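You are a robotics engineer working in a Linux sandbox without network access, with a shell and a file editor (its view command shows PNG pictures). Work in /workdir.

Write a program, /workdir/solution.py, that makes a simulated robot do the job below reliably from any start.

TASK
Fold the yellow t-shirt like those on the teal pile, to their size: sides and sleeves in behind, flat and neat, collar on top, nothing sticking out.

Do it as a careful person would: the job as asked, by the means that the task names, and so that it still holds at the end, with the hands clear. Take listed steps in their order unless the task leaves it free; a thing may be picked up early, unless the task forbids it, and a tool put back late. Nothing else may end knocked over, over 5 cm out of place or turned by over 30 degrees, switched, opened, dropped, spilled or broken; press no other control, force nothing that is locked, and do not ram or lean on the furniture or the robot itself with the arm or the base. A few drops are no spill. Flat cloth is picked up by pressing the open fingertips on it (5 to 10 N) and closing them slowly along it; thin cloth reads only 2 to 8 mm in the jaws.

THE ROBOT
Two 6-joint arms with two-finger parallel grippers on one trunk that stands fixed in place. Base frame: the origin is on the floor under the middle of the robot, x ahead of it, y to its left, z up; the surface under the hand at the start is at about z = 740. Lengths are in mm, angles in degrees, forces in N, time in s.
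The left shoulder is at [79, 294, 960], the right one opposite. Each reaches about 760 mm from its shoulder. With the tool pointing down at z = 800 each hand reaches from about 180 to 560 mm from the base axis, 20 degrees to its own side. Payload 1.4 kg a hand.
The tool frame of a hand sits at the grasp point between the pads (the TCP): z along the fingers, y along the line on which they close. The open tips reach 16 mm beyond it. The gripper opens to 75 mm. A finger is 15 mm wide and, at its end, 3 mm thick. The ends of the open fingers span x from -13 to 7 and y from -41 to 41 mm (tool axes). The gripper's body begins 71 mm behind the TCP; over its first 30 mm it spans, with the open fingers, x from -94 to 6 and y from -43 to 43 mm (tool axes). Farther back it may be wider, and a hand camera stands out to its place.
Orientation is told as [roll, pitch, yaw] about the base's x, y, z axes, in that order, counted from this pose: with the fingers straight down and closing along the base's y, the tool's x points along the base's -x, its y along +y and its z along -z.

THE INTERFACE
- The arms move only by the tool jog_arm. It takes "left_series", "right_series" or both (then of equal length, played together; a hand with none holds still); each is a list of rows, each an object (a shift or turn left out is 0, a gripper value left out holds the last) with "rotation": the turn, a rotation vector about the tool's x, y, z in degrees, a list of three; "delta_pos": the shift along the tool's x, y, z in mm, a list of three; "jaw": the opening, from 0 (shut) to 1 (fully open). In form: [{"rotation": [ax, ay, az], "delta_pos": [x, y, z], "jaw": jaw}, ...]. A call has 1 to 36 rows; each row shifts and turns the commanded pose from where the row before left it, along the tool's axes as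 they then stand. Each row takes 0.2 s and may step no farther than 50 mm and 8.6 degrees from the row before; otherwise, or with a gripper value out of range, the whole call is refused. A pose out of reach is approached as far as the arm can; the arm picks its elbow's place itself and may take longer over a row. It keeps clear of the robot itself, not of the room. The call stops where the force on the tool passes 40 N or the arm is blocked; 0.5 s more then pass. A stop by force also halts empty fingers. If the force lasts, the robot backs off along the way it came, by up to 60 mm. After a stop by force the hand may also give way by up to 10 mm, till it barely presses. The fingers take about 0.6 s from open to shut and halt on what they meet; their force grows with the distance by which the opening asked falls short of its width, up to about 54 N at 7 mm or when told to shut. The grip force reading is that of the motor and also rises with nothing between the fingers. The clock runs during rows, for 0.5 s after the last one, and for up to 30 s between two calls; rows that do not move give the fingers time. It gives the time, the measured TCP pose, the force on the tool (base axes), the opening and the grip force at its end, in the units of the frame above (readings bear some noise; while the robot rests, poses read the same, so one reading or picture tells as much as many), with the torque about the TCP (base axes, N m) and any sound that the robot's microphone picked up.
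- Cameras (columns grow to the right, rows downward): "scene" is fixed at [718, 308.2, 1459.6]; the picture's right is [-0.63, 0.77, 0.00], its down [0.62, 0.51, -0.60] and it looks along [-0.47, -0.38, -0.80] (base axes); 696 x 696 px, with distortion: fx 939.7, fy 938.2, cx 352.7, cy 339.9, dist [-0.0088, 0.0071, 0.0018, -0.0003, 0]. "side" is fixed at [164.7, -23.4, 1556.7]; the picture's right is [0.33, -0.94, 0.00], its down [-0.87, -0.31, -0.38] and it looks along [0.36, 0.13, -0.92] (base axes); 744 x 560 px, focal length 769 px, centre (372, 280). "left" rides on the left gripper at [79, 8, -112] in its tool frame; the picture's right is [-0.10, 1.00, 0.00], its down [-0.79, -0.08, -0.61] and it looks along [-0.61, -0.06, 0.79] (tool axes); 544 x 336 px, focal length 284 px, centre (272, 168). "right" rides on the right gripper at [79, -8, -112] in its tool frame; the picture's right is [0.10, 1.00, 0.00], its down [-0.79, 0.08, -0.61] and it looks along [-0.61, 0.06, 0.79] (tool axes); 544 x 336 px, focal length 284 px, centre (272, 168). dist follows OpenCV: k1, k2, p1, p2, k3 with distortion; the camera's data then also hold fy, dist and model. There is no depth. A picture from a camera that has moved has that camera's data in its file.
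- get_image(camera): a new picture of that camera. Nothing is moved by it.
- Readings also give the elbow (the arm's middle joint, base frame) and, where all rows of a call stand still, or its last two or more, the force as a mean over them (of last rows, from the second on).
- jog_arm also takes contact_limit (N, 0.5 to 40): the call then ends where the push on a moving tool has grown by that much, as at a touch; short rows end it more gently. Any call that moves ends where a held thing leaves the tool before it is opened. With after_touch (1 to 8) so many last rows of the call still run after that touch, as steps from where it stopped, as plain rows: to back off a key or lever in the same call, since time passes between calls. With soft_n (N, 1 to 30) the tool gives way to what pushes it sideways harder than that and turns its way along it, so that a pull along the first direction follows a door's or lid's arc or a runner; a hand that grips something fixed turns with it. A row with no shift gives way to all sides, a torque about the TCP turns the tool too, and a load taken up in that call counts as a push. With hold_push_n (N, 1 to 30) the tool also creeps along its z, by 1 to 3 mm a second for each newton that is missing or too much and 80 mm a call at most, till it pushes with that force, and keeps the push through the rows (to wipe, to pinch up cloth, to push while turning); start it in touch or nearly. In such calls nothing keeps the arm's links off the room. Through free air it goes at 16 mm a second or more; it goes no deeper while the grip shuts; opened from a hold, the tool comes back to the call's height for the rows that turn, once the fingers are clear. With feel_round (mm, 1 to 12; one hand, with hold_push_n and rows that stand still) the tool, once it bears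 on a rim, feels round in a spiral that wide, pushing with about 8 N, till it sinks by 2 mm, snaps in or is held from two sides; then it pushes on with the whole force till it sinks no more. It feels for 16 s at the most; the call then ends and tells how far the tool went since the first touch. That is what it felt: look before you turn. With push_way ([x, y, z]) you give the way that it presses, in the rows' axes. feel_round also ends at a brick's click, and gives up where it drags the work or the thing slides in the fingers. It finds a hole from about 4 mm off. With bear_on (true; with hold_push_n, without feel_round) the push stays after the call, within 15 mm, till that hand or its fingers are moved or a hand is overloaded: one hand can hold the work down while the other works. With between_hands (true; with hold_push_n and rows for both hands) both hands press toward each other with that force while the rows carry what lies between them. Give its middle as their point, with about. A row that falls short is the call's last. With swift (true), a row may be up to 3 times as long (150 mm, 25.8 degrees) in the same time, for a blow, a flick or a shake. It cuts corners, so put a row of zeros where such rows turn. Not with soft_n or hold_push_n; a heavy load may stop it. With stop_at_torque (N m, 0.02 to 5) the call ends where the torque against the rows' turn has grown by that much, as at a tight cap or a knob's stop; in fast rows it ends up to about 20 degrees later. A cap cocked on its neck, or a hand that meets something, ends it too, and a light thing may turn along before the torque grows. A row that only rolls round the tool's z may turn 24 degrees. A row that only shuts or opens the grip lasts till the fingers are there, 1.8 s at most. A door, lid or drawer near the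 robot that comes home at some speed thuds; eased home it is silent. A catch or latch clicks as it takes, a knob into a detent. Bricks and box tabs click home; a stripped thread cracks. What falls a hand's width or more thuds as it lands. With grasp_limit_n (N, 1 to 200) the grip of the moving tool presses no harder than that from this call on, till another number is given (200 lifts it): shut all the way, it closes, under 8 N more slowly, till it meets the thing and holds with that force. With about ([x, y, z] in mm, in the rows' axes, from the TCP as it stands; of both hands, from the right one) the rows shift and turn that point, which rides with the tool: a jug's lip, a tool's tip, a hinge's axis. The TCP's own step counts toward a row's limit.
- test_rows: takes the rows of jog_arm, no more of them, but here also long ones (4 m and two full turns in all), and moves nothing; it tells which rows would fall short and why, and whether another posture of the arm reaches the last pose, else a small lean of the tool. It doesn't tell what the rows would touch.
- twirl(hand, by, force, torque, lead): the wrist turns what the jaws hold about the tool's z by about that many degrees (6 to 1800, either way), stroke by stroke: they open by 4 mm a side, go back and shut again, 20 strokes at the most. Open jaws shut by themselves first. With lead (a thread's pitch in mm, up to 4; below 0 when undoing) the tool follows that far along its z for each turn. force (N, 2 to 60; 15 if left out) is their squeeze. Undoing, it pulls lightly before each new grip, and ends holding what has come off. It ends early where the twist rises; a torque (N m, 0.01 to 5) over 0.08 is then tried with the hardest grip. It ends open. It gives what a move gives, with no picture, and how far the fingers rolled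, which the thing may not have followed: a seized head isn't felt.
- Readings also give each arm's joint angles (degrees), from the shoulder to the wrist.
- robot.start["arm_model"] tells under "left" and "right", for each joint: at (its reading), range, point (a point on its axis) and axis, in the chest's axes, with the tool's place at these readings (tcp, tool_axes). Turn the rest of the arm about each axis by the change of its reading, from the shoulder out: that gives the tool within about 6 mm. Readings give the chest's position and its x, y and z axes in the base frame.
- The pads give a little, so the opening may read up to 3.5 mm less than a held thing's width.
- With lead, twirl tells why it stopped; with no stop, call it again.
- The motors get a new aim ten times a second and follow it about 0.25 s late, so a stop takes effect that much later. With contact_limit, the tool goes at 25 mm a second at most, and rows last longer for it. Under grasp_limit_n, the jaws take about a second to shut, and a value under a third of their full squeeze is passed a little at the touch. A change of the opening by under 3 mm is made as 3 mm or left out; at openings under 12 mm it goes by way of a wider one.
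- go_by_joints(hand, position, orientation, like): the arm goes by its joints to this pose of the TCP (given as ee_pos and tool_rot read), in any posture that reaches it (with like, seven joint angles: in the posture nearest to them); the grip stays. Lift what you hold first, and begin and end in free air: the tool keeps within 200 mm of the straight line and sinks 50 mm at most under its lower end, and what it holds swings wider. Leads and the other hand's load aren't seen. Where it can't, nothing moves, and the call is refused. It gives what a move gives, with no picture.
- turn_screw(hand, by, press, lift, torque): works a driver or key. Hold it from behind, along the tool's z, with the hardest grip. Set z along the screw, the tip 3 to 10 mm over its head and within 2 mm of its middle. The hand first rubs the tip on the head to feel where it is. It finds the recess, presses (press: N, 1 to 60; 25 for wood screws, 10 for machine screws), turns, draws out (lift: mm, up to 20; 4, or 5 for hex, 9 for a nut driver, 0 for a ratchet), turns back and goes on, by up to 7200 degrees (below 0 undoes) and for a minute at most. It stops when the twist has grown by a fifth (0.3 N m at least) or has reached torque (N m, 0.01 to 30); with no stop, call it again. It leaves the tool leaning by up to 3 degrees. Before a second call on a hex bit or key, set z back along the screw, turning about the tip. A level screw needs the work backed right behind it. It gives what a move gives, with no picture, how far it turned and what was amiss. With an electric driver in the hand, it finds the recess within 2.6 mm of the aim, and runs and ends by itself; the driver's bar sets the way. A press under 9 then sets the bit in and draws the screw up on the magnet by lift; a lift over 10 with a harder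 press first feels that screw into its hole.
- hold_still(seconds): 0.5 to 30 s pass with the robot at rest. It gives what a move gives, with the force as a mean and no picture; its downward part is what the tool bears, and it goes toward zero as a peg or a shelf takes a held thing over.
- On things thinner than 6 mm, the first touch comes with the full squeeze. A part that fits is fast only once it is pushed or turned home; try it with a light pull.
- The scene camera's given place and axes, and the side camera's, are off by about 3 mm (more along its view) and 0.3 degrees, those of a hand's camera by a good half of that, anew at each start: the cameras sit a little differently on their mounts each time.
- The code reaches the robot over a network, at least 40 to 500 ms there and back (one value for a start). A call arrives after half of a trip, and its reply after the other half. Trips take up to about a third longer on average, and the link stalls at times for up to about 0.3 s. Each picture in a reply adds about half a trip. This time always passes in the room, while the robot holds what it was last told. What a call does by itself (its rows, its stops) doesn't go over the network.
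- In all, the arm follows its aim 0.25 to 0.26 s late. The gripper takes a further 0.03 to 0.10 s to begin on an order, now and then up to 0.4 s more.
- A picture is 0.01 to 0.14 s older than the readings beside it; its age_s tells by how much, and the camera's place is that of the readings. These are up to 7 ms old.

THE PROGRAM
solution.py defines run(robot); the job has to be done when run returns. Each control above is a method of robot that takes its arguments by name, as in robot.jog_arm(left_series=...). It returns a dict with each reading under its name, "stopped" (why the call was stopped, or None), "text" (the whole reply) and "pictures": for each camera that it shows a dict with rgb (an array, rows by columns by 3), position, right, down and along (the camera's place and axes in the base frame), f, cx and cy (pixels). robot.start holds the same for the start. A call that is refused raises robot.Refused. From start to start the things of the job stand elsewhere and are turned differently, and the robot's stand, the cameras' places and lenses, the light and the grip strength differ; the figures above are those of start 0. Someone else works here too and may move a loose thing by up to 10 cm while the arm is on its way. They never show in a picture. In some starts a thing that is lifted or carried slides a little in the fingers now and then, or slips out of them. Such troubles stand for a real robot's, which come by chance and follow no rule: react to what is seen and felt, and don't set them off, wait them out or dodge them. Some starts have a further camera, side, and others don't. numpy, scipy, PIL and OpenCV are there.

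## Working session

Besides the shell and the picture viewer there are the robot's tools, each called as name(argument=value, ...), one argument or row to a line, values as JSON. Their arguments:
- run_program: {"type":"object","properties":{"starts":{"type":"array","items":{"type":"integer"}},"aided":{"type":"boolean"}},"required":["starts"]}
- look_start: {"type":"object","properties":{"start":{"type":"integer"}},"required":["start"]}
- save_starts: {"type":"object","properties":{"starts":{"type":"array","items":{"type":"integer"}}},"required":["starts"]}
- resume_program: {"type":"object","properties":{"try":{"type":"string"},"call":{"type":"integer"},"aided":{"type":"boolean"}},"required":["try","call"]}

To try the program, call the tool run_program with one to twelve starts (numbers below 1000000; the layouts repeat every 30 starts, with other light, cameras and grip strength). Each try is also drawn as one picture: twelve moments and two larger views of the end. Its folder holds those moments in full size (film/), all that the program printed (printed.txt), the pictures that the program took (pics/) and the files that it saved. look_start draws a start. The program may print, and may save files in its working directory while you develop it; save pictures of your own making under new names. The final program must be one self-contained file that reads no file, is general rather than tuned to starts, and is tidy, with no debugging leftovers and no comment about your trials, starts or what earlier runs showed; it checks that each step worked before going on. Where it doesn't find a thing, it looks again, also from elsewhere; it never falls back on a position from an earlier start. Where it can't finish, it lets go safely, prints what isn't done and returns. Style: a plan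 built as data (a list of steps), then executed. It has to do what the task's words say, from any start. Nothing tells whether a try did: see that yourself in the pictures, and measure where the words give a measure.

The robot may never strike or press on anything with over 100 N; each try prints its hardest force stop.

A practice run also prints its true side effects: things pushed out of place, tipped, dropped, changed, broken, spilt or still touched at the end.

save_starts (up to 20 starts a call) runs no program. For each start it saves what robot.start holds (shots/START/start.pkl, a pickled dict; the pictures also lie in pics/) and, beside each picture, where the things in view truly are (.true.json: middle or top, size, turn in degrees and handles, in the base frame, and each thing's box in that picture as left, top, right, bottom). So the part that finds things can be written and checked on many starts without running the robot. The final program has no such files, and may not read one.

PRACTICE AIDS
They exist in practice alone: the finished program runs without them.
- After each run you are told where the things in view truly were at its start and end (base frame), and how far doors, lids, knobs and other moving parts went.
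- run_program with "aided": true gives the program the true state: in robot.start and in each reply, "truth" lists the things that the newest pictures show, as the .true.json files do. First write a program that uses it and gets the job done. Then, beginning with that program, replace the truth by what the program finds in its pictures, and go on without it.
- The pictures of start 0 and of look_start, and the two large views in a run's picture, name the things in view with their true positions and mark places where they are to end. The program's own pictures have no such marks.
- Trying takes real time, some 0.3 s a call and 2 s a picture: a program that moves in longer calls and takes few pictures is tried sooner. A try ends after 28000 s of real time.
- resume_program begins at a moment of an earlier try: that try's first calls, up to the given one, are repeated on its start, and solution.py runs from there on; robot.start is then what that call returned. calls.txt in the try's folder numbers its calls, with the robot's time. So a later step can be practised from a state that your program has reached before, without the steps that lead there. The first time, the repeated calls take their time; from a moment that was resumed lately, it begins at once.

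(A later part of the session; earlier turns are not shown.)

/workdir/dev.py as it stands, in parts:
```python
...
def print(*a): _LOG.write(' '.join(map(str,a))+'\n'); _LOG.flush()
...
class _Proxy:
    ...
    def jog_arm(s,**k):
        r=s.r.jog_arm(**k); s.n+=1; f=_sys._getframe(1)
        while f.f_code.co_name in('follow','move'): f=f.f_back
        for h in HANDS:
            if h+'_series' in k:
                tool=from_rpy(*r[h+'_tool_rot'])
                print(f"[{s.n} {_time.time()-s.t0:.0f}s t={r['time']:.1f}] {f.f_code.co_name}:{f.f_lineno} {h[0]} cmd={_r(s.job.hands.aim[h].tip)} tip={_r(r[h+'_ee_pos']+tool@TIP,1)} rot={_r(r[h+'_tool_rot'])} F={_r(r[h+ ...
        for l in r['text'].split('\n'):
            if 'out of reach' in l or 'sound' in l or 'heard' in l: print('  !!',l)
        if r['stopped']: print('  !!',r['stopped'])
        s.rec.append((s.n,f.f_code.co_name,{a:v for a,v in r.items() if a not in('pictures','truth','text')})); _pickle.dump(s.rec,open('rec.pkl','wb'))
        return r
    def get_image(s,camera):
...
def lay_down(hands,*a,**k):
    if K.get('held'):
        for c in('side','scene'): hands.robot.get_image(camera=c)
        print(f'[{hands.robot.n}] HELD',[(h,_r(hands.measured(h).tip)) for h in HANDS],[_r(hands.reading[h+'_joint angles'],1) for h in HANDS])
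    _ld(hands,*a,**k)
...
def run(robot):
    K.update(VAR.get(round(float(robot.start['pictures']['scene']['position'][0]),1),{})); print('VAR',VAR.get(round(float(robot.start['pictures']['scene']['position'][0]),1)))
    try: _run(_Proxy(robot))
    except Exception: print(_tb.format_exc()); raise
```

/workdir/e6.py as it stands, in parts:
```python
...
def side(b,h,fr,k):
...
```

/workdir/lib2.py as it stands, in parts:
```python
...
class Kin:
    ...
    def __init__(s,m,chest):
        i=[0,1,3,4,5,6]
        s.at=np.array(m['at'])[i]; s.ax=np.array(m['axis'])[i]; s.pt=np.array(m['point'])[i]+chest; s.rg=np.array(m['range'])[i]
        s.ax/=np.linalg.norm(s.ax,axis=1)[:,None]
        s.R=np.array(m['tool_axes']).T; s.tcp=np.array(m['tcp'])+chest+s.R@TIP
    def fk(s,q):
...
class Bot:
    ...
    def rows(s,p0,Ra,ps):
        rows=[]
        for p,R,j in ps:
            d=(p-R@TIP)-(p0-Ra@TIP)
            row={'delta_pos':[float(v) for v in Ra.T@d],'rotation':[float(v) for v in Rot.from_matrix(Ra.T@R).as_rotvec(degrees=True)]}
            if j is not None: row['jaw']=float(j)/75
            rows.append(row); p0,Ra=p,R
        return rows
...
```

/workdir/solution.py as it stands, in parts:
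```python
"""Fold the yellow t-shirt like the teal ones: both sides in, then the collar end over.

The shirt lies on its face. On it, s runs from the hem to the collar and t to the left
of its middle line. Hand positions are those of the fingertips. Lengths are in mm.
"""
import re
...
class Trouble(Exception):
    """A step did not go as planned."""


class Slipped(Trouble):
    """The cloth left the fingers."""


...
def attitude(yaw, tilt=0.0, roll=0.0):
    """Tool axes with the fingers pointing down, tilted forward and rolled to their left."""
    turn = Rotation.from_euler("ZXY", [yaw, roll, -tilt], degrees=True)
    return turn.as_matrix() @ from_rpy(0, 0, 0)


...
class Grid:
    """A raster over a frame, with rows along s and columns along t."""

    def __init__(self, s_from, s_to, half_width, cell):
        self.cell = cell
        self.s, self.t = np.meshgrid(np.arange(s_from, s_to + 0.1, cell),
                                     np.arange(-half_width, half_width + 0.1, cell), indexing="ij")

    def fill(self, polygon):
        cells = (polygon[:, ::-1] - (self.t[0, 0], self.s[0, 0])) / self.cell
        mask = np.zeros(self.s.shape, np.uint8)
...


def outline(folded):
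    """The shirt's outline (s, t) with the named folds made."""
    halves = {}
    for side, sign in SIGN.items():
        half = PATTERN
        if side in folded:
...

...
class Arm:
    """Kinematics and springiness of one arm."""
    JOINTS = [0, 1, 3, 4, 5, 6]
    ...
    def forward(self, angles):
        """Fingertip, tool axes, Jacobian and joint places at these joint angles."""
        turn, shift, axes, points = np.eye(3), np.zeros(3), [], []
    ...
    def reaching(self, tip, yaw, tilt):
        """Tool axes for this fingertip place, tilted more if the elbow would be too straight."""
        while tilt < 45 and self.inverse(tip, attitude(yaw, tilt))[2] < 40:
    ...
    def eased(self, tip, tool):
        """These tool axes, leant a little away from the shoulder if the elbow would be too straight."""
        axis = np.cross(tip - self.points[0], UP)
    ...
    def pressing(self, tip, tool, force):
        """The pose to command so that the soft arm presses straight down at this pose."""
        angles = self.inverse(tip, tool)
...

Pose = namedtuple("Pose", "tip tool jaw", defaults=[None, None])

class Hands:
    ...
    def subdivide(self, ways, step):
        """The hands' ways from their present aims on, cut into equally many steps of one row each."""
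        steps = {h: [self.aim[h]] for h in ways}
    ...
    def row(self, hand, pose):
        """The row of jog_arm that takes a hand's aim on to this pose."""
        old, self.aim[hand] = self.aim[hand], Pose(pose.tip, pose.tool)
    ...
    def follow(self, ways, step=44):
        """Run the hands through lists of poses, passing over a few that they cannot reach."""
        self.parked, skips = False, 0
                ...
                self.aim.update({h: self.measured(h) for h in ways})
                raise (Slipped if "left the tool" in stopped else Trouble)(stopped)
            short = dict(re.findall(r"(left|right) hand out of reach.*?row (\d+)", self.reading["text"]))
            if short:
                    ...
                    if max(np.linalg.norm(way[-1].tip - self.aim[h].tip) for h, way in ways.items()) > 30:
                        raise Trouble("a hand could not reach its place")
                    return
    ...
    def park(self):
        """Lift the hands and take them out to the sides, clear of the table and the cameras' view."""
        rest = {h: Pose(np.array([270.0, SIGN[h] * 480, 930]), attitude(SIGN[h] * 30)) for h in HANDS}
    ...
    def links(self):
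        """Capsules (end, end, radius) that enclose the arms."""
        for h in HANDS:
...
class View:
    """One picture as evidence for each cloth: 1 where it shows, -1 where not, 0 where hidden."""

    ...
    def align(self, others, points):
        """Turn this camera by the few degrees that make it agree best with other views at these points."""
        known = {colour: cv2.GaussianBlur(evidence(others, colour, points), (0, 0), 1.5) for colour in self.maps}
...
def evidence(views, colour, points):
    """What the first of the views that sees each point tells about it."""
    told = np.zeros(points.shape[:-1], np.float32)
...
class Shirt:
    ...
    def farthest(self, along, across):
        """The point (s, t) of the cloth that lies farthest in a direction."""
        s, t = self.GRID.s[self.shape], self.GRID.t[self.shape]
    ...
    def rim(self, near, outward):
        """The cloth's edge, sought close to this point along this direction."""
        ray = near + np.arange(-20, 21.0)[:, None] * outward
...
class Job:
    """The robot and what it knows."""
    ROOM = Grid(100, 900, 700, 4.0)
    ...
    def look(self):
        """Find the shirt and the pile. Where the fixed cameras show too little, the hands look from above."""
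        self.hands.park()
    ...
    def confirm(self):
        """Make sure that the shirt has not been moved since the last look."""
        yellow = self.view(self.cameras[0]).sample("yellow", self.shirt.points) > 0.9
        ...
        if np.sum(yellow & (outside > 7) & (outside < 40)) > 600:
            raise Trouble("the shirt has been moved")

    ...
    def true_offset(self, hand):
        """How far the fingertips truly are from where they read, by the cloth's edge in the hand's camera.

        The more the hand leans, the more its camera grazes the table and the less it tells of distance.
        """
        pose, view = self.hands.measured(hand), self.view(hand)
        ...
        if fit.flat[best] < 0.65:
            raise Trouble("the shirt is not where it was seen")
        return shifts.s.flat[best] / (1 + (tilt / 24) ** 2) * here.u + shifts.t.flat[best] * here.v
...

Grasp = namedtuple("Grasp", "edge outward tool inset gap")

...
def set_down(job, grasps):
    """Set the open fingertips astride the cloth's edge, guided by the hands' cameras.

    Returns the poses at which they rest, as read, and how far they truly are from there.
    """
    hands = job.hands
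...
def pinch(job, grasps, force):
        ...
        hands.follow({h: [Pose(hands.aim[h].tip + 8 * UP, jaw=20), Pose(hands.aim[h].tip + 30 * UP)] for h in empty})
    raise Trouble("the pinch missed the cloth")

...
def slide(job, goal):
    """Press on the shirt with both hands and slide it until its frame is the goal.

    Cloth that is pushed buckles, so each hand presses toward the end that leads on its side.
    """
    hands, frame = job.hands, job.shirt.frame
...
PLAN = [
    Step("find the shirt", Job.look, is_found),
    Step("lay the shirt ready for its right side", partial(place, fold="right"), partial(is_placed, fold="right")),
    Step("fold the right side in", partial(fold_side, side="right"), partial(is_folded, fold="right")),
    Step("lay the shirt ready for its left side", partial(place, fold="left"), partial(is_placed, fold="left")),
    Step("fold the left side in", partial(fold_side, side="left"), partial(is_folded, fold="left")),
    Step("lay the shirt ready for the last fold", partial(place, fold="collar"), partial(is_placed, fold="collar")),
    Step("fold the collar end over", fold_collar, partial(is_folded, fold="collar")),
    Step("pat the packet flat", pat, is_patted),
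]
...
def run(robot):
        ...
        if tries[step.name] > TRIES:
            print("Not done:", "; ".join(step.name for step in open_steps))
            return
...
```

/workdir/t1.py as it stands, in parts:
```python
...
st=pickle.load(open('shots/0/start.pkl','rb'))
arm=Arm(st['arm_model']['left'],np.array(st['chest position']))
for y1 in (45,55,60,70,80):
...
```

View /workdir/view/z.png

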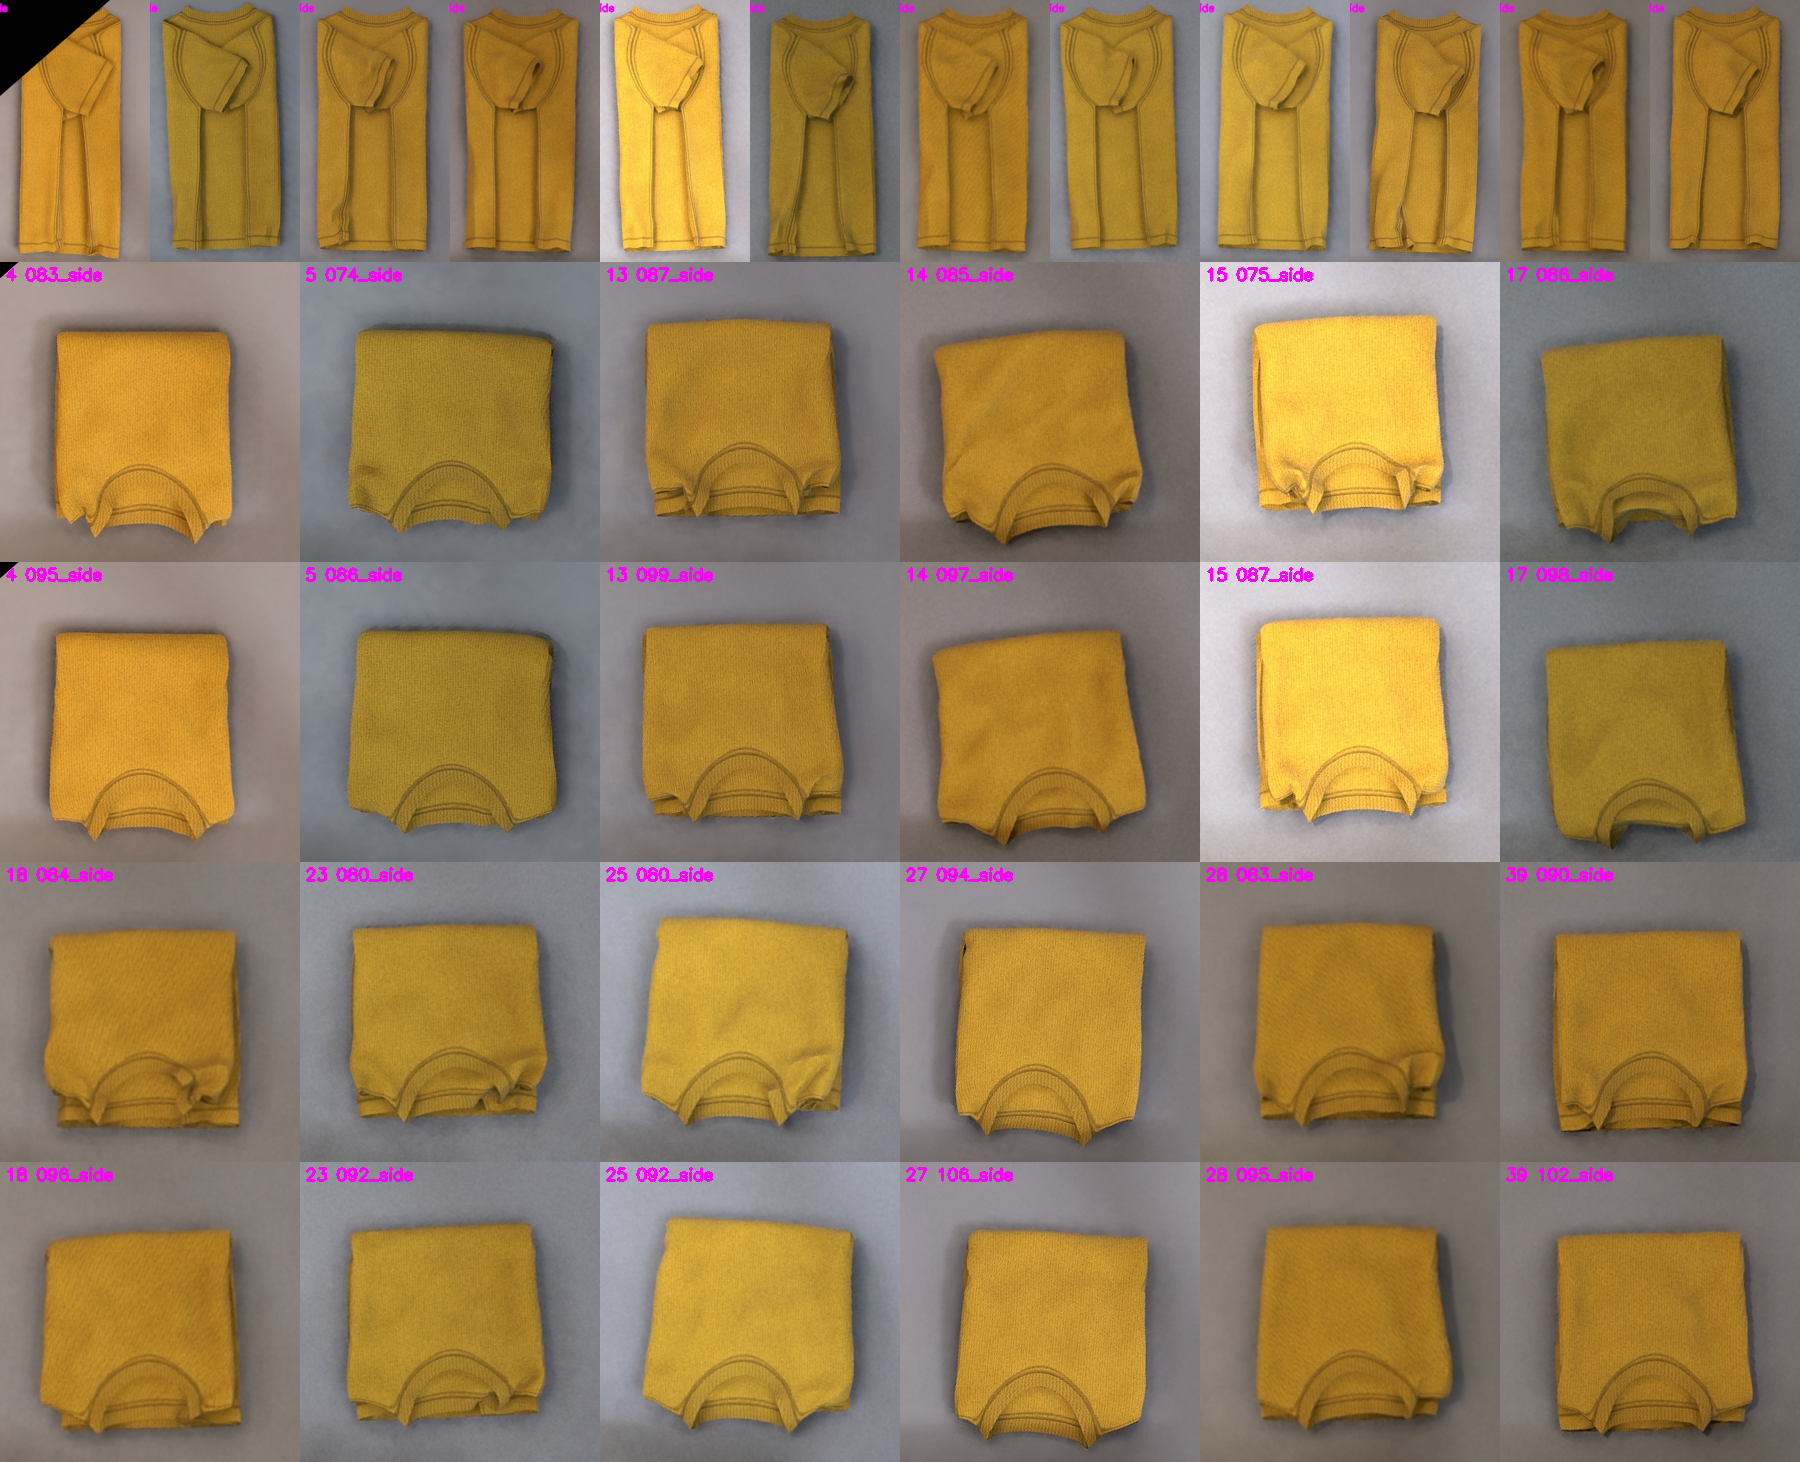

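```bash
cd /workdir && cp main.py main_025.py && grep -l "left the tool" runs/*/log.txt | wc -l; grep -h -B2 "left the tool" runs/*/log.txt | cut -c1-150 | tail -4; cat > main.py <<'E'
"""Fold the yellow t-shirt like the teal ones: both sides in, then the collar end over.

The shirt lies on its face. On it, s runs from the hem away from the robot and t to the left of its middle
line. A hand's position is that of its fingertips. Lengths are in mm, angles in degrees, forces in N.
"""
import re
from collections import Counter, namedtuple
from contextlib import suppress
from functools import partial

import cv2
import numpy as np
from scipy.optimize import minimize
from scipy.spatial.transform import Rotation

X, Y, UP = np.eye(3)
SIGN = {"left": 1, "right": -1}
OTHER = {"left": "right", "right": "left"}
HANDS = tuple(SIGN)

TABLE = 740.0
TIP = np.array([0.0, 0.0, 16.0])  # the fingertips, from the TCP in tool axes
FULL_OPENING = 75.0
ROWS = 36  # in one call of jog_arm
NEAREST = 275.0  # x at which an upright hand still clears the trunk

# Half the shirt's pattern (s, t): hem, armpit, cuff, shoulder, collar.
PATTERN = np.array([(0, 0), (0, 150), (229, 151), (215, 186), (295, 237), (352, 142),
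                    (383, 70), (397, 50), (386, 28), (382, 0)], float)
HEM_CORNER, CUFF = PATTERN[1], PATTERN[4] - PATTERN[3]
LENGTH = PATTERN[:, 0].max()
MODEL = np.array([199.0, 180.0])  # length and width of the folded teal shirts
CREASE = 85.0  # t of the side creases; they spread to the model's width in the last fold

GAP = 7.0  # between the outer fingertip and the cloth's edge before a pinch
PINCH_FORCE = 7.0
PRESS_FORCE = 4.0
PATS = [(41, 60, 5), (86, 32, 0), (128, 32, 0), (173, 45, 0)]  # s, t and outward stroke

# Where the hem's middle has to lie (x, y) for both hands to reach what they take next.
STANDS = {"right": (270, 8), "left": (266, -8), "collar": (262, 0), "packet": (285, 0)}
PILE_CLEARANCE = 36.0
TRIES = 4


class Trouble(Exception):
    """A step did not go as planned."""


class Slipped(Trouble):
    """The cloth left the fingers."""


# ---------------------------------------------------------------- geometry

def heading(degrees):
    return np.array([np.cos(np.radians(degrees)), np.sin(np.radians(degrees)), 0.0])


def turn_matrix(vector):
    return Rotation.from_rotvec(vector, degrees=True).as_matrix()


def turn_between(a, b):
    return Rotation.from_matrix(a.T @ b).as_rotvec(degrees=True)


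def from_rpy(roll, pitch, yaw):
    return Rotation.from_euler("xyz", [roll, pitch, yaw], degrees=True).as_matrix() @ np.diag([-1.0, 1.0, -1.0])


def attitude(yaw, tilt=0.0, roll=0.0):
    """Tool axes with the fingers pointing down, tilted forward and rolled to their left."""
    return Rotation.from_euler("ZXY", [yaw, roll, -tilt], degrees=True).as_matrix() @ from_rpy(0, 0, 0)


def lean(tool):
    return np.degrees(np.arccos(np.clip(-tool[2, 2], -1, 1)))


class Frame:
    """Where the shirt lies: the middle of its hem and the heading of its middle line."""

    def __init__(self, origin, angle):
        self.origin = np.array([origin[0], origin[1], TABLE])
        self.angle = float(angle)
        self.u, self.v = heading(angle), heading(angle + 90)

    def at(self, s, t, height=0.0):
        return self.origin + np.multiply.outer(s, self.u) + np.multiply.outer(t, self.v) + height * UP

    def local(self, point):
        return (point - self.origin) @ self.u, (point - self.origin) @ self.v

    def toward(self, other, part):
        return Frame(self.origin + (other.origin - self.origin) * part, self.angle + (other.angle - self.angle) * part)


class Grid:
    """A raster over a frame, with rows along s and columns along t."""

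    def __init__(self, s_from, s_to, half_width, cell):
        self.cell = cell
        self.s, self.t = np.meshgrid(np.arange(s_from, s_to + 0.1, cell),
                                     np.arange(-half_width, half_width + 0.1, cell), indexing="ij")

    def pixels(self, s, t):
        return (np.stack([t - self.t[0, 0], s - self.s[0, 0]], -1) / self.cell).astype(np.float32)

    def fill(self, polygon):
        corners = np.round(self.pixels(*polygon.T) * 16).astype(np.int32)
        return cv2.fillPoly(np.zeros(self.s.shape, np.uint8), [corners], 1, shift=4) > 0

    def read(self, image, s, t):
        pixels = self.pixels(*np.atleast_2d(s, t))
        return cv2.remap(np.float32(image), pixels, None, cv2.INTER_LINEAR, borderMode=cv2.BORDER_REPLICATE)


def outline(folded):
    """The shirt's outline (s, t) with the named folds made."""
    crease = MODEL[1] / 2 if "collar" in folded else CREASE
    shoulder = np.interp(crease, PATTERN[6:4:-1, 1], PATTERN[6:4:-1, 0])
    narrow = np.vstack([(0, 0), (0, crease), (shoulder, crease), PATTERN[6:]])
    left, right = ((narrow if side in folded else PATTERN) * (1, sign) for side, sign in SIGN.items())
    points = np.vstack([left, right[::-1]])
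    if "collar" in folded:
        points[:, 0] = np.minimum(LENGTH - points[:, 0], MODEL[0])
    return points


def thickness(folded):
    return 15.0 if "collar" in folded else 3.0 + 2.0 * len(folded)


# ---------------------------------------------------------------- arms

Pose = namedtuple("Pose", "tip tool jaw", defaults=[None, None])


class Arm:
    """Kinematics and springiness of one arm."""
    JOINTS = [0, 1, 3, 4, 5, 6]
    STIFFNESS = np.array([70.0, 65.0, 70.0, 14.0, 10.0, 10.0])  # N m per radian

    def __init__(self, model, chest):
        self.home, self.limits, self.axes, points = (
            np.array(model[key], float)[self.JOINTS] for key in ("at", "range", "axis", "point"))
        self.points = points + chest
        self.tool = np.array(model["tool_axes"]).T
        self.tip = np.array(model["tcp"]) + chest + self.tool @ TIP

    def forward(self, angles):
        """Fingertip, tool axes, Jacobian and joint places at these joint angles."""
        turn, shift, axes, points = np.eye(3), np.zeros(3), [], []
        for axis, point, step in zip(self.axes, self.points, turn_matrix(self.axes * (angles - self.home)[:, None])):
            axes.append(turn @ axis)
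            points.append(turn @ point + shift)
            shift, turn = shift + turn @ (point - step @ point), turn @ step
        tip = turn @ self.tip + shift
        return tip, turn @ self.tool, np.hstack([np.cross(axes, tip - points), axes]).T, np.array(points)

    def inverse(self, tip, tool):
        angles, weight = self.home, np.repeat([1.0, 200.0], 3)
        for _ in range(60):
            at, axes, jacobian, _ = self.forward(angles)
            error = np.r_[tip - at, Rotation.from_matrix(tool @ axes.T).as_rotvec()] * weight
            if np.linalg.norm(error) < 0.1:
                break
            j = jacobian * weight[:, None]
            step = np.degrees(j.T @ np.linalg.solve(j @ j.T + 25 * np.eye(6), error))
            angles = np.clip(angles + step * min(1, 20 / np.abs(step).max()), *self.limits.T)
        return angles

    def elbow_bend(self, tip, tool):
        return self.inverse(tip, tool)[2]

    def reaching(self, tip, yaw, tilt):
        """Tool axes for this fingertip place, tilted more if the elbow would be too straight."""
        while tilt < 45 and self.elbow_bend(tip, attitude(yaw, tilt)) < 40:
            tilt += 2
        return attitude(yaw, tilt)

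    def eased(self, tip, tool):
        """These tool axes, leant a little away from the shoulder if the elbow would be too straight."""
        axis = np.cross(tip - self.points[0], UP)
        for _ in range(6):
            if self.elbow_bend(tip, tool) >= 35:
                break
            tool = turn_matrix(1.5 * axis / np.linalg.norm(axis)) @ tool
        return tool

    def pressing(self, pose, force):
        """The pose to command so that the soft arm presses straight down at this pose."""
        angles = self.inverse(pose.tip, pose.tool)
        at, axes, jacobian, _ = self.forward(angles)
        sunk, sunk_axes, _, _ = self.forward(angles - np.degrees(jacobian[2] * force / 1000 / self.STIFFNESS))
        return Pose(pose.tip + sunk - at, sunk_axes @ axes.T @ pose.tool, pose.jaw)


class Hands:
    """Moves the hands through poses in the base frame."""

    def __init__(self, robot):
        self.robot, self.reading = robot, robot.start
        chest = np.array(robot.start["chest position"])
        self.arm = {h: Arm(robot.start["arm_model"][h], chest) for h in HANDS}
        self.aim = {h: self.measured(h) for h in HANDS}
        self.parked = False

    def measured(self, hand):
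        tool = from_rpy(*self.reading[hand + "_tool_rot"])
        return Pose(np.array(self.reading[hand + "_ee_pos"]) + tool @ TIP, tool, self.reading[hand + "_gripper_width"])

    def holds(self, hand):
        return 0.8 < self.measured(hand).jaw < 12

    def subdivide(self, ways, step):
        """The hands' ways from their present aims on, cut into equally many steps of one row each."""
        steps = {h: [self.aim[h]] for h in ways}
        for poses in zip(*ways.values()):
            legs = {}
            for h, pose in zip(ways, poses):
                start = steps[h][-1]
                turn = np.zeros(3) if pose.tool is None else turn_between(start.tool, pose.tool)
                legs[h] = start, pose.tip - start.tip, turn, pose.jaw
            count = 1 + int(max(max(np.linalg.norm(shift) / step, np.linalg.norm(turn) / 8.3)
                                for _, shift, turn, _ in legs.values()))
            for h, (start, shift, turn, jaw) in legs.items():
                steps[h] += [Pose(start.tip + shift * part, start.tool @ turn_matrix(turn * part), jaw)
                             for part in np.arange(1, count + 1) / count]
        return {h: way[1:] for h, way in steps.items()}

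    def row(self, hand, pose):
        """The row of jog_arm that takes a hand's aim on to this pose."""
        old, self.aim[hand] = self.aim[hand], pose
        travel = pose.tip - old.tip - (pose.tool - old.tool) @ TIP
        row = {"delta_pos": (old.tool.T @ travel).tolist(), "rotation": turn_between(old.tool, pose.tool).tolist()}
        return row if pose.jaw is None else dict(row, jaw=float(pose.jaw) / FULL_OPENING)

    def follow(self, ways, step=44):
        """Run the hands through lists of poses, passing over a few that they cannot reach."""
        self.parked, skips = False, 0
        while ways and all(ways.values()):
            ways = self.subdivide(ways, step)
            series = {h + "_series": [self.row(h, pose) for pose in way[:ROWS]] for h, way in ways.items()}
            self.reading = self.robot.jog_arm(**series)
            done, stopped = ROWS, self.reading["stopped"]
            if stopped:
                self.aim.update({h: self.measured(h) for h in ways})
                raise (Slipped if "left the tool" in stopped else Trouble)(stopped)
            short = dict(re.findall(r"(left|right) hand out of reach.*?row (\d+)", self.reading["text"]))
            if short:
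                done, skips = min(map(int, short.values())), skips + 1
                self.aim.update({h: self.measured(h) if h in short else way[done - 1] for h, way in ways.items()})
                if skips > 3 or all(len(way) <= done for way in ways.values()):
                    if max(np.linalg.norm(way[-1].tip - self.aim[h].tip) for h, way in ways.items()) > 30:
                        raise Trouble("a hand could not reach its place")
                    return
            ways = {h: way[done:] for h, way in ways.items()}

    def move(self, poses, step=44):
        self.follow({h: [pose] for h, pose in poses.items()}, step)

    def approach(self, poses, rise, sideways):
        """Come down to these poses from above and from each hand's own side."""
        self.follow({h: [pose._replace(tip=pose.tip + rise * UP + sideways * SIGN[h] * Y), pose]
                     for h, pose in poses.items()})

    def set_jaws(self, hands, opening):
        self.move({h: self.aim[h]._replace(jaw=opening) for h in hands})

    def touch(self, poses):
        """Set the fingertips lightly down at these poses; returns where they came to rest."""
        self.move({h: Pose(np.r_[pose.tip[:2], TABLE - 2 + lean(pose.tool) / 4], pose.tool)
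                   for h, pose in poses.items()}, step=12)
        return {h: Pose(self.measured(h).tip - 2 * UP, pose.tool) for h, pose in poses.items()}

    def park(self):
        """Lift the hands and take them out to the sides, clear of the table and the cameras' view."""
        rest = {h: Pose(np.array([270.0, sign * 480, 930]), attitude(sign * 30)) for h, sign in SIGN.items()}
        for _ in range(4):
            if self.parked:
                return
            lift = {h: (UP + 0.4 * sign * Y) * max(0, TABLE + 100 - self.aim[h].tip[2]) for h, sign in SIGN.items()}
            with suppress(Trouble):
                self.follow({h: [Pose(self.aim[h].tip + lift[h]), rest[h]] for h in HANDS})
            astray = [h for h in HANDS if np.linalg.norm(self.measured(h).tip - rest[h].tip) > 9
                      or np.linalg.norm(turn_between(self.measured(h).tool, rest[h].tool)) > 2]
            self.aim.update({h: self.measured(h) for h in astray})
            self.parked = not astray

    def let_go(self):
        with suppress(Trouble):
            self.set_jaws(HANDS, 30)
        self.park()

    def links(self):
        """Capsules (end, end, radius) that enclose the arms."""
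        for h in HANDS:
            tip, tool, _, joints = self.arm[h].forward(np.array(self.reading[h + "_joint angles"])[Arm.JOINTS])
            chain = list(joints) + [tip - 100 * tool[:, 2]]
            yield from ((a, b, 65) for a, b in zip(chain, chain[1:]))
            yield chain[-1], tip, 45
            yield tip + tool @ (-10, -70, -100), tip + tool @ (-10, 70, -100), 45
            yield tip + tool @ (110, 0, -130), tip + tool @ (-70, 0, -100), 50


# ---------------------------------------------------------------- seeing

class View:
    """One picture as evidence for each cloth: 1 where it shows, -1 where not, 0 where hidden."""

    def __init__(self, picture):
        self.picture = picture
        self.axes = np.column_stack([picture[axis] for axis in ("right", "down", "along")])
        red, green, blue = np.moveaxis(cv2.GaussianBlur(picture["rgb"].astype(np.float32), (0, 0), 0.7), -1, 0)
        total = red + green + blue + 25
        self.maps = {"yellow": np.clip(((np.minimum(red, 1.35 * green) - blue) / total - 0.22) / 0.08, -1, 1),
                     "teal": np.clip(((np.minimum(green, 1.35 * blue) - red) / total - 0.08) / 0.03, -1, 1)}
        self.hidden = np.zeros(total.shape, np.uint8)

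    def project(self, points):
        p = self.picture
        x, y, depth = np.moveaxis((points - p["position"]) @ self.axes, -1, 0)
        x, y = np.clip([x, y] / np.maximum(depth, 1.0), -2, 2)
        k1, k2, p1, p2, k3 = p["dist"] if p.get("dist") is not None else np.zeros(5)
        r2 = x * x + y * y
        k = 1 + r2 * (k1 + r2 * (k2 + r2 * k3))
        x, y = x * k + 2 * p1 * x * y + p2 * (r2 + 2 * x * x), y * k + p1 * (r2 + 2 * y * y) + 2 * p2 * x * y
        return np.stack([p["f"] * x + p["cx"], p.get("fy", p["f"]) * y + p["cy"]], -1).astype(np.float32), depth

    def sample(self, colour, points):
        pixels, _ = self.project(points)
        hidden = cv2.remap(self.hidden, pixels, None, cv2.INTER_NEAREST, borderValue=1)
        told = cv2.remap(self.maps[colour], pixels, None, cv2.INTER_LINEAR, borderMode=cv2.BORDER_REPLICATE)
        return told * (1 - hidden)

    def hide_links(self, links):
        for a, b, radius in links:
            for pixel, depth in zip(*self.project(np.linspace(a, b, 12))):
                if depth > radius:
                    cv2.circle(self.hidden, pixel.astype(int).tolist(), int(self.picture["f"] * radius / depth), 1, -1)
        self.hidden[self.maps["yellow"] > 0.9] = 0
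        return self

    def hide_gripper(self, pose):
        finger = np.array([(9, -2, 2), (9, 5, 2), (-15, -2, 2), (-15, 5, 2),
                           (9, -2, -75), (9, 34, -75), (-50, -2, -75), (-50, 34, -75)]) + pose.jaw / 2 * Y
        body = np.array([(x, y, -82) for x in (6, -94) for y in (-60, 60)])
        for corners in (finger, finger * (1, -1, 1), body):
            pixels, _ = self.project(pose.tip + corners @ pose.tool.T)
            cv2.fillConvexPoly(self.hidden, cv2.convexHull(pixels.astype(np.int32)), 1)
        return self

    def align(self, others, points):
        """Turn this camera by the few degrees that make it agree best with other views at these points."""
        known = {colour: cv2.GaussianBlur(evidence(others, colour, points), (0, 0), 1.5) for colour in self.maps}
        axes = self.axes

        def discord(turn):
            self.axes = turn_matrix(turn) @ axes
            return turn @ turn + sum(np.maximum(-told * self.sample(colour, points), 0).sum()
                                     for colour, told in known.items())

        best = minimize(discord, np.zeros(3), method="Powell", options={"xtol": 0.05, "ftol": 0.01})
        self.axes = turn_matrix(best.x) @ axes
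        return self


def evidence(views, colour, points):
    """What the first of the views that sees each point tells about it."""
    told = np.zeros(points.shape[:-1], np.float32)
    for view in views:
        told = np.where(told == 0, view.sample(colour, points), told)
    return told


def fit_outline(views, folded, guess, cell, reach, turns):
    """The frame near the guess in which the outline with these folds best explains the yellow, and its score."""
    inner, outer = Grid(-24, 420, 264, cell), Grid(-24 - reach, 420 + reach, 264 + reach, cell)
    corners = outline(folded)
    template = cv2.GaussianBlur(np.float32(inner.fill(corners)), (0, 0), 4 / cell)
    middle, fits = corners[:, 0].max() / 2, []
    for angle in guess.angle + turns:
        frame = Frame(guess.at(middle, 0) - middle * heading(angle), angle)
        told = evidence(views, "yellow", frame.at(outer.s, outer.t, thickness(folded)))
        scores = cv2.matchTemplate(told, template, cv2.TM_CCORR)
        shift = np.array(np.unravel_index(scores.argmax(), scores.shape)) * cell - reach
        fits.append((scores.max(), Frame(frame.at(*shift), angle)))
    return max(fits, key=lambda fit: fit[0])


class Shirt:
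    """The shirt as the views show it: its frame, its folds and its true shape."""
    GRID = Grid(-70, 460, 300, 1.0)
    STAGES = [(), ("left",), ("right",), ("left", "right"), ("left", "right", "collar")]

    def __init__(self, views):
        fits = {folded: fit_outline(views, folded, Frame((270, 0), 0), 6.0, 300, np.arange(-45, 46, 5))
                for folded in self.STAGES}
        self.folded = max(fits, key=lambda folded: fits[folded][0])
        _, rough = fit_outline(views, self.folded, fits[self.folded][1], 2.0, 16, np.arange(-4, 5))
        _, self.frame = fit_outline(views, self.folded, rough, 1.0, 3, np.arange(-2, 3) / 3)
        self.points = self.frame.at(self.GRID.s, self.GRID.t, thickness(self.folded))
        told, expected = evidence(views, "yellow", self.points), self.GRID.fill(outline(self.folded))
        cloth = cv2.morphologyEx(np.uint8(np.where(told == 0, expected, told > 0)), cv2.MORPH_OPEN, np.ones((3, 3)))
        _, parts = cv2.connectedComponents(cloth)
        self.shape = parts == np.bincount(parts[expected], minlength=2)[1:].argmax() + 1
        self.in_view, self.seen = np.mean(told[expected] != 0), np.mean(told[expected] > 0)
        self.likeness = np.sum(self.shape & expected) / np.sum(self.shape | expected)

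    def edge(self, side, s_from, s_to):
        """How far the cloth reaches to one side between these distances from the hem."""
        band = self.shape & (self.GRID.s >= s_from) & (self.GRID.s <= s_to)
        return np.max(SIGN[side] * self.GRID.t[band], initial=0)

    def farthest(self, along, across):
        """The point (s, t) of the cloth that lies farthest in a direction."""
        s, t = self.GRID.s[self.shape], self.GRID.t[self.shape]
        far = np.argsort(s * along + t * across)[-20:]
        return np.array([s[far].mean(), t[far].mean()])

    def size(self):
        return np.array([np.ptp(self.GRID.s[self.shape]), np.ptp(self.GRID.t[self.shape])])

    def covers(self, points):
        return self.GRID.read(self.shape, *self.frame.local(points))

    def rim(self, near, outward):
        """The cloth's edge, sought close to this point along this direction."""
        ray = near + np.arange(-30, 21.0)[:, None] * outward
        return ray[np.flatnonzero(self.covers(ray) > 0.5).max(initial=0)]


class Job:
    """The robot and what it knows."""
    ROOM = Grid(100, 900, 700, 4.0)

    def __init__(self, robot):
        self.robot, self.hands = robot, Hands(robot)
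        self.cameras = [name for name in ("side", "scene") if name in robot.start["pictures"]]
        self.shirt = self.pile_distance = None
        self.close_up = self.patted = False

    def view(self, camera):
        view = View(self.robot.get_image(camera=camera)["pictures"][camera])
        if camera in HANDS:
            return view.hide_gripper(self.hands.measured(camera))
        return view.hide_links(self.hands.links())

    def look(self):
        """Find the shirt and the pile. Where the fixed cameras show too little, the hands look from above."""
        self.hands.park()
        room = Frame((0, 0), 0).at(self.ROOM.s, self.ROOM.t, 15)
        views = [self.view(name) for name in self.cameras]
        self.shirt = Shirt(views)
        for h, sign in SIGN.items():
            if self.close_up or self.shirt.in_view < 0.93 or self.shirt.seen < 0.6:
                with suppress(Trouble):
                    self.hands.move({h: Pose(np.array([430.0, sign * 240, 990]), attitude(-sign * 85), FULL_OPENING)})
                views.append(self.view(h).align(views, room))
                self.hands.park()
                self.shirt = Shirt(views)
        teal = cv2.morphologyEx(np.uint8(evidence(views, "teal", room + 10 * UP) > 0), cv2.MORPH_OPEN, np.ones((5, 5)))
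        self.pile_distance = np.minimum(cv2.distanceTransform(1 - teal, cv2.DIST_L2, 5), 250) * self.ROOM.cell
        self.close_up = False

    def confirm(self):
        """Make sure that the shirt has not been moved since the last look."""
        yellow = self.view(self.cameras[0]).sample("yellow", self.shirt.points) > 0.9
        outside = cv2.distanceTransform(np.uint8(~self.shirt.shape), cv2.DIST_L2, 3)
        if np.sum(yellow & (outside > 7) & (outside < 40)) > 600:
            raise Trouble("the shirt has been moved")

    def room_to_pile(self, points):
        return self.ROOM.read(self.pile_distance, points[:, 0], points[:, 1]).min()

    def true_offset(self, hand):
        """How far the fingertips truly are from where they read, by the cloth's edge in the hand's camera.

        The more the hand leans, the more its camera grazes the table and the less it tells of distance.
        """
        pose, view = self.hands.measured(hand), self.view(hand)
        tilt = lean(pose.tool)
        here = Frame(pose.tip, np.degrees(np.arctan2(-pose.tool[1, 0], -pose.tool[0, 0])))
        near, wide, shifts = Grid(-70, 45, 55, 1.0), Grid(-100, 75, 97, 1.0), Grid(-30, 30, 42, 1.0)
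        told = view.sample("yellow", here.at(near.s, near.t, 4 + tilt / 8))
        told *= np.exp(-((near.s + 0.7 * tilt) ** 2 + near.t ** 2) / (2 * 25.0 ** 2))
        known = cv2.GaussianBlur(2 * self.shirt.covers(here.at(wide.s, wide.t)) - 1, (0, 0), 1.5)
        fit = cv2.matchTemplate(known, told, cv2.TM_CCORR) / (np.abs(told).sum() + 1)
        best = np.argmax(fit - 4e-5 * (shifts.s ** 2 + shifts.t ** 2))
        if fit.flat[best] < 0.65:
            raise Trouble("the shirt is not where it was seen")
        return shifts.s.flat[best] / (1 + (tilt / 24) ** 2) * here.u + shifts.t.flat[best] * here.v


# ---------------------------------------------------------------- handling cloth

class Grasp(namedtuple("Grasp", "edge outward tool inset")):
    """A pinch astride the cloth's edge, with the inner fingertip inset that far."""

    @property
    def middle(self):
        return self.edge + self.outward * (GAP - self.inset) / 2

    @property
    def opening(self):
        return self.inset + GAP

    def above(self, shift):
        return Pose(self.middle + shift, self.tool, self.opening)


def set_down(job, grasps):
    """Set the open fingertips astride the cloth's edge, guided by the hands' cameras.

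    Returns the poses at which they rest, as read, and how far they truly are from there.
    """
    hands = job.hands
    hover = {h: g.above((17 + 0.4 * lean(g.tool)) * UP) for h, g in grasps.items()}
    hands.approach(hover, 25, 0)
    job.confirm()
    offset = {h: job.true_offset(h) for h in grasps}
    for _ in range(3):
        aims = {}
        for h, g in grasps.items():
            x, y, _ = hands.aim[h].tip + g.middle - offset[h] - hands.measured(h).tip
            tip = np.array([max(x, NEAREST), y, hover[h].tip[2]])
            aims[h] = Pose(tip, hands.arm[h].eased(tip, g.tool))
        hands.follow({h: [Pose(np.r_[hands.aim[h].tip[:2], aim.tip[2]]), aim] for h, aim in aims.items()})
        rest = hands.touch(aims)
        offset = {h: job.true_offset(h) for h in grasps}
        miss = {h: (rest[h].tip + offset[h] - g.middle) * (X + Y) for h, g in grasps.items()}
        if all(abs(miss[h] @ g.outward) < 4.5 and np.linalg.norm(miss[h]) < 10 for h, g in grasps.items()):
            break
    return rest, offset


def gathering(arm, rest, grasp):
    """The way of a hand that presses on gently and shuts so that its inner fingertip stays where it is."""
    way = [arm.pressing(rest, part * PINCH_FORCE) for part in (0.1, 0.25, 0.45, 0.7, 1)]
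    for jaw in np.r_[np.linspace(grasp.opening, 0, 11), 0]:
        tip = rest.tip - grasp.outward * (grasp.opening - max(jaw, 5)) / 2
        way.append(arm.pressing(Pose(tip, rest.tool, jaw), PINCH_FORCE))
    return way


def pinch(job, grasps):
    """Pinch up the cloth's edge with each hand; one that stays empty tries again a little deeper.

    Returns the poses of the shut fingertips, as read, and how far they truly are from there.
    """
    hands, offsets, empty = job.hands, {}, grasps
    hands.move({h: g.above(125 * UP + 90 * SIGN[h] * Y) for h, g in grasps.items()})
    for _ in range(3):
        rest, offset = set_down(job, empty)
        offsets.update(offset)
        with suppress(Slipped):
            hands.follow({h: gathering(hands.arm[h], rest[h], g) for h, g in empty.items()})
        hands.follow({h: [Pose(hands.measured(h).tip - UP, rest[h].tool, 0)] * 2 for h in empty})
        empty = {h: g._replace(inset=g.inset + 7) for h, g in grasps.items() if not hands.holds(h)}
        if not empty:
            return {h: Pose(hands.measured(h).tip, hands.aim[h].tool) for h in grasps}, offsets
        hands.follow({h: [Pose(hands.aim[h].tip + 8 * UP, jaw=20), Pose(hands.aim[h].tip + 30 * UP)] for h in empty})
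    raise Trouble("the pinch missed the cloth")


def arch(outward, radius, part, height, squareness):
    """The shift along an arch that takes a pinch over a fold line this far away; height is a share of that."""
    cos, sin = np.cos(np.pi * part), np.sin(np.pi * part)
    scale = radius * (abs(cos) ** squareness + abs(sin) ** squareness) ** (-1 / squareness)
    return outward * (scale * cos - radius) + UP * height * scale * sin


def carry(hands, ways):
    """Carry the pinched cloth along the ways. If it slips before it is nearly over, lay it back for a new try."""
    try:
        hands.follow(ways, step=30)
    except Slipped:
        hand, way = next(iter(ways.items()))
        reached = np.argmin([np.linalg.norm(pose.tip - hands.aim[hand].tip) for pose in way])
        if reached < 0.7 * len(way):
            hands.follow({h: [pose._replace(tip=pose.tip + 5 * UP) for pose in way[reached::-1]]
                          for h, way in ways.items()}, step=30)
            raise
        hands.follow({h: way[reached:] for h, way in ways.items()}, step=30)


def lay_down(hands, strokes, opening):
    """Open the fingers and draw them off by these shifts, so that the pinched tucks unroll."""
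    hands.set_jaws(strokes, opening)
    hands.follow({h: [Pose(hands.aim[h].tip + stroke), Pose(hands.aim[h].tip + stroke + 37 * UP)]
                  for h, stroke in strokes.items()}, step=20)


def sticking_out(shirt, side):
    """The hands that have something to turn in on this side: its own the sleeve, the other the hem corner."""
    bands = {side: (180, LENGTH, CREASE + 55), OTHER[side]: (0, 60, CREASE + 35)}
    return [h for h, (s_from, s_to, limit) in bands.items() if shirt.edge(side, s_from, s_to) > limit]


def fold_side(job, side):
    """Turn one side in over the back, with one hand at the cuff and the other at the hem corner."""
    hands, shirt, frame, sign, helper = job.hands, job.shirt, job.shirt.frame, SIGN[side], OTHER[side]
    outward = sign * frame.v
    slant = sign * np.degrees(np.arctan2(CUFF[1], CUFF[0]))
    along_sleeve = heading(frame.angle + slant + sign * 90)
    cuff = shirt.rim(frame.at(*shirt.farthest(0.2, sign) - 0.22 * CUFF * (1, sign)), along_sleeve)
    hem = shirt.rim(frame.at(20, sign * HEM_CORNER[1]), outward)
    grasps = {side: Grasp(cuff, along_sleeve, attitude(frame.angle + slant, 10), 32),
              helper: Grasp(hem, outward, attitude(frame.angle), 33)}
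    shut, offset = pinch(job, {h: grasps[h] for h in sticking_out(shirt, side) or HANDS})

    ways = {}
    for h, pose in shut.items():
        s, line, landing = (320, CREASE + 10, 22 * UP + 8 * frame.u) if h == side else (30, CREASE + 8, 16 * UP)
        if helper in shirt.folded:
            line += np.clip(CREASE - shirt.edge(helper, s, s), -6, 6)
        radius = sign * frame.local(pose.tip + offset[h])[1] - line
        ways[h] = [pose]
        for part in np.arange(1, 13) / 12:
            tip = pose.tip + arch(outward, radius, part, 0.7, 1) + part * (landing + offset[h] / 2)
            if h == side:
                tool = hands.arm[h].reaching(tip, frame.angle + slant * np.cos(np.pi * part), 10 + 16 * part)
            else:
                tool = attitude(frame.angle, 0, sign * 35 * part)
            ways[h].append(Pose(tip, tool))
    carry(hands, ways)
    inward = {side: heading(frame.angle - slant - sign * 90), helper: -outward}
    lay_down(hands, {h: 30 * inward[h] + 8 * UP for h in shut}, 22)


def fold_collar(job):
    """Roll the shoulders over onto the hem, low enough for the sleeves to stay in. The collar's front comes up."""
    hands, shirt, frame = job.hands, job.shirt, job.shirt.frame
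    first_yaw, last_yaw, grasps = 55, 120, {}
    for h, sign in SIGN.items():
        corner = frame.at(*shirt.farthest(0.55, 0.83 * sign))
        tool = hands.arm[h].reaching(corner - 8 * X, frame.angle - sign * first_yaw, 32)
        grasps[h] = Grasp(corner, heading(frame.angle + sign * (90 - first_yaw)), tool, 36)
    shut, offset = pinch(job, grasps)

    line, ways = shirt.farthest(1, 0)[0] / 2 - 3, {}
    for h, pose in shut.items():
        radius, sign = frame.local(pose.tip + offset[h])[0] - line, SIGN[h]
        ways[h] = [pose]
        for part in np.arange(1, 17) / 16:
            turned = (1 - np.cos(np.pi * part)) / 2
            tip = pose.tip + arch(frame.u, radius, part, 0.3, 3) + part * (30 * UP + offset[h] / 2)
            yaw, tilt = (np.interp(turned, (0, 1), ends) for ends in ((first_yaw, last_yaw), (lean(pose.tool), 30)))
            tool = attitude(frame.angle - sign * yaw, tilt, sign * 20 * turned)
            ways[h].append(Pose(tip + 4 * turned * sign * frame.v, tool))
    carry(hands, ways)
    lay_down(hands, {h: 22 * heading(frame.angle + sign * 135) + 12 * UP for h, sign in SIGN.items()}, 26)


def pat(job):
    """Smooth the packet's shoulders outward and press it flat with the fingertips, up to the fold."""
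    hands, frame = job.hands, job.shirt.frame

    def pose(hand, s, t, height):
        return Pose(frame.at(s, SIGN[hand] * t, height), attitude(-SIGN[hand] * 75, 32), 26)

    hands.approach({h: pose(h, *PATS[0][:2], 62) for h in HANDS}, 50, 90)
    job.confirm()
    for s, t, stroke in PATS:
        track = [(t, 55, 0)] + [(t, 24 - 12 * part, part) for part in (0, 0.25, 0.5, 0.75, 1)]
        track += [(t + stroke * part, 12, 1) for part in (0.5, 1, 1)] + [(t + stroke, 55, 0)]
        hands.follow({h: [hands.arm[h].pressing(pose(h, s, across, height), part * PRESS_FORCE)
                          for across, height, part in track] for h in HANDS}, step=20)
    job.patted = True


def slide(job, goal):
    """Press on the shirt with both hands and slide it until its frame is the goal.

    Cloth that is pushed buckles, so each hand presses toward the end that leads on its side.
    """
    hands, frame, folded = job.hands, job.shirt.frame, job.shirt.folded
    middle, spots = outline(folded)[:, 0].max() / 2 + 6, {}
    for h, sign in SIGN.items():
        t = sign * (50 if "collar" in folded else 62 if h in folded else 105)
        way = goal.at(middle, t) - frame.at(middle, t)
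        spots[h] = min(middle * (1 + 0.49 * way @ frame.u / max(np.linalg.norm(way), 10)), 560 - frame.origin[0]), t

    def poses(part, height):
        now = frame.toward(goal, part)
        return {h: Pose(now.at(*spots[h], height[h]), attitude(now.angle - SIGN[h] * 45, 28), 36) for h in HANDS}

    above = poses(0, dict.fromkeys(HANDS, 40 + thickness(folded)))
    hands.approach(above, 70, 60)
    job.confirm()
    height = {h: pose.tip[2] - TABLE for h, pose in hands.touch(above).items()}
    distance = max(np.linalg.norm(goal.at(*spot) - frame.at(*spot)) for spot in spots.values())
    overshoot = 0.05 + 8 / max(distance, 10)
    track = [poses(part, height) for part in np.r_[np.linspace(0, 1, int(distance / 10) + 2), 1 + overshoot]]
    hands.follow({h: [hands.arm[h].pressing(point[h], PRESS_FORCE) for point in track] for h in HANDS}, step=15)
    hands.follow({h: [Pose(hands.measured(h).tip + rise * UP, track[-1][h].tool) for rise in (0, 30)]
                  for h in HANDS}, step=15)


# ---------------------------------------------------------------- the steps and their checks

def work_place(job, stand):
    """The frame for the shirt that comes nearest to a stand and keeps clear of the pile."""
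    corners = outline(job.shirt.folded)
    rim = np.linspace(corners, np.roll(corners, 1, 0), 12).reshape(-1, 2)
    x, y = STANDS[stand]
    places = [Frame((x, y + aside), 0) for aside in sorted(range(-150, 151, 5), key=abs)]
    return max(places, key=lambda place: min(job.room_to_pile(place.at(*rim.T)), PILE_CLEARANCE))


def place(job, stand):
    slide(job, work_place(job, stand))


def is_placed(job, stand):
    frame = job.shirt.frame
    x, y, _ = frame.origin - work_place(job, stand).origin
    if stand == "packet":
        return x > -20
    leeway = 16 if stand in SIGN else 34
    return stand in job.shirt.folded or (abs(x) < 11 and abs(y) < leeway and abs(frame.angle) < 4)


def look_closer(job):
    job.close_up = True


def is_found(job):
    return job.shirt.seen > 0.5 and job.shirt.likeness > 0.6


def is_side_folded(job, side):
    return side in job.shirt.folded and not sticking_out(job.shirt, side)


def is_collar_folded(job):
    return "collar" in job.shirt.folded


def is_patted(job):
    return job.patted


def is_like_model(job):
    return is_collar_folded(job) and job.shirt.likeness > 0.8 and np.all(np.abs(job.shirt.size() / MODEL - 1) < 0.15)


# ---------------------------------------------------------------- the plan

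Step = namedtuple("Step", "name act done needed", defaults=[True])


def placing(name, stand):
    return Step(name, partial(place, stand=stand), partial(is_placed, stand=stand), needed=False)


PLAN = [
    Step("find the shirt", look_closer, is_found),
    placing("lay the shirt ready for its right side", "right"),
    Step("fold the right side in", partial(fold_side, side="right"), partial(is_side_folded, side="right")),
    placing("lay the shirt ready for its left side", "left"),
    Step("fold the left side in", partial(fold_side, side="left"), partial(is_side_folded, side="left")),
    placing("lay the shirt ready for the last fold", "collar"),
    Step("fold the collar end over", fold_collar, is_collar_folded),
    placing("move the packet clear of the table's edge", "packet"),
    Step("pat the packet flat", pat, is_patted),
    Step("have the packet at the teal ones' size and shape", look_closer, is_like_model),
]


def run(robot):
    """Look, take the first step of the plan that the shirt shows to be open, and look again."""
    job, tries = Job(robot), Counter()
    job.look()
    while open_steps := [step for step in PLAN if (step.needed or tries[step] < TRIES) and not step.done(job)]:
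        step = open_steps[0]
        if tries[step] == TRIES:
            print("Not done:", "; ".join(step.name for step in open_steps if step.needed))
            return
        tries[step] += 1
        try:
            step.act(job)
        except (Trouble, robot.Refused) as trouble:
            print(f"Could not {step.name}: {trouble}")
            job.hands.let_go()
        job.look()
    print("The shirt is folded to about {:.0f} x {:.0f} mm.".format(*job.shirt.size()))
E
awk 'length>120' main.py; wc -l main.py; python3 -c "import main"
```

```text
5
[47 385s t=78.7] trial:666 l cmd=[391.0, 151.0, 724.0] tip=[399.7, 134.3, 742.1] rot=[-6.0, 0.0, -2.0] F=[4.0, -1.0, 0.0] w=4.1 g=0.5
[47 385s t=78.7] trial:666 r cmd=[395.0, -121.0, 723.0] tip=[402.8, -112.6, 743.8] rot=[-3.0, 0.0, -2.0] F=[0.0, 0.0, 1.0] w=2.0 g=0.0
  !! stopped in row 9 (left hand): the held thing left the tool; the commanded pose is now the measured one
TROUBLE stopped in row 9 (left hand): the held thing left the tool; the commanded pose is now the measured one
789 main.py
```

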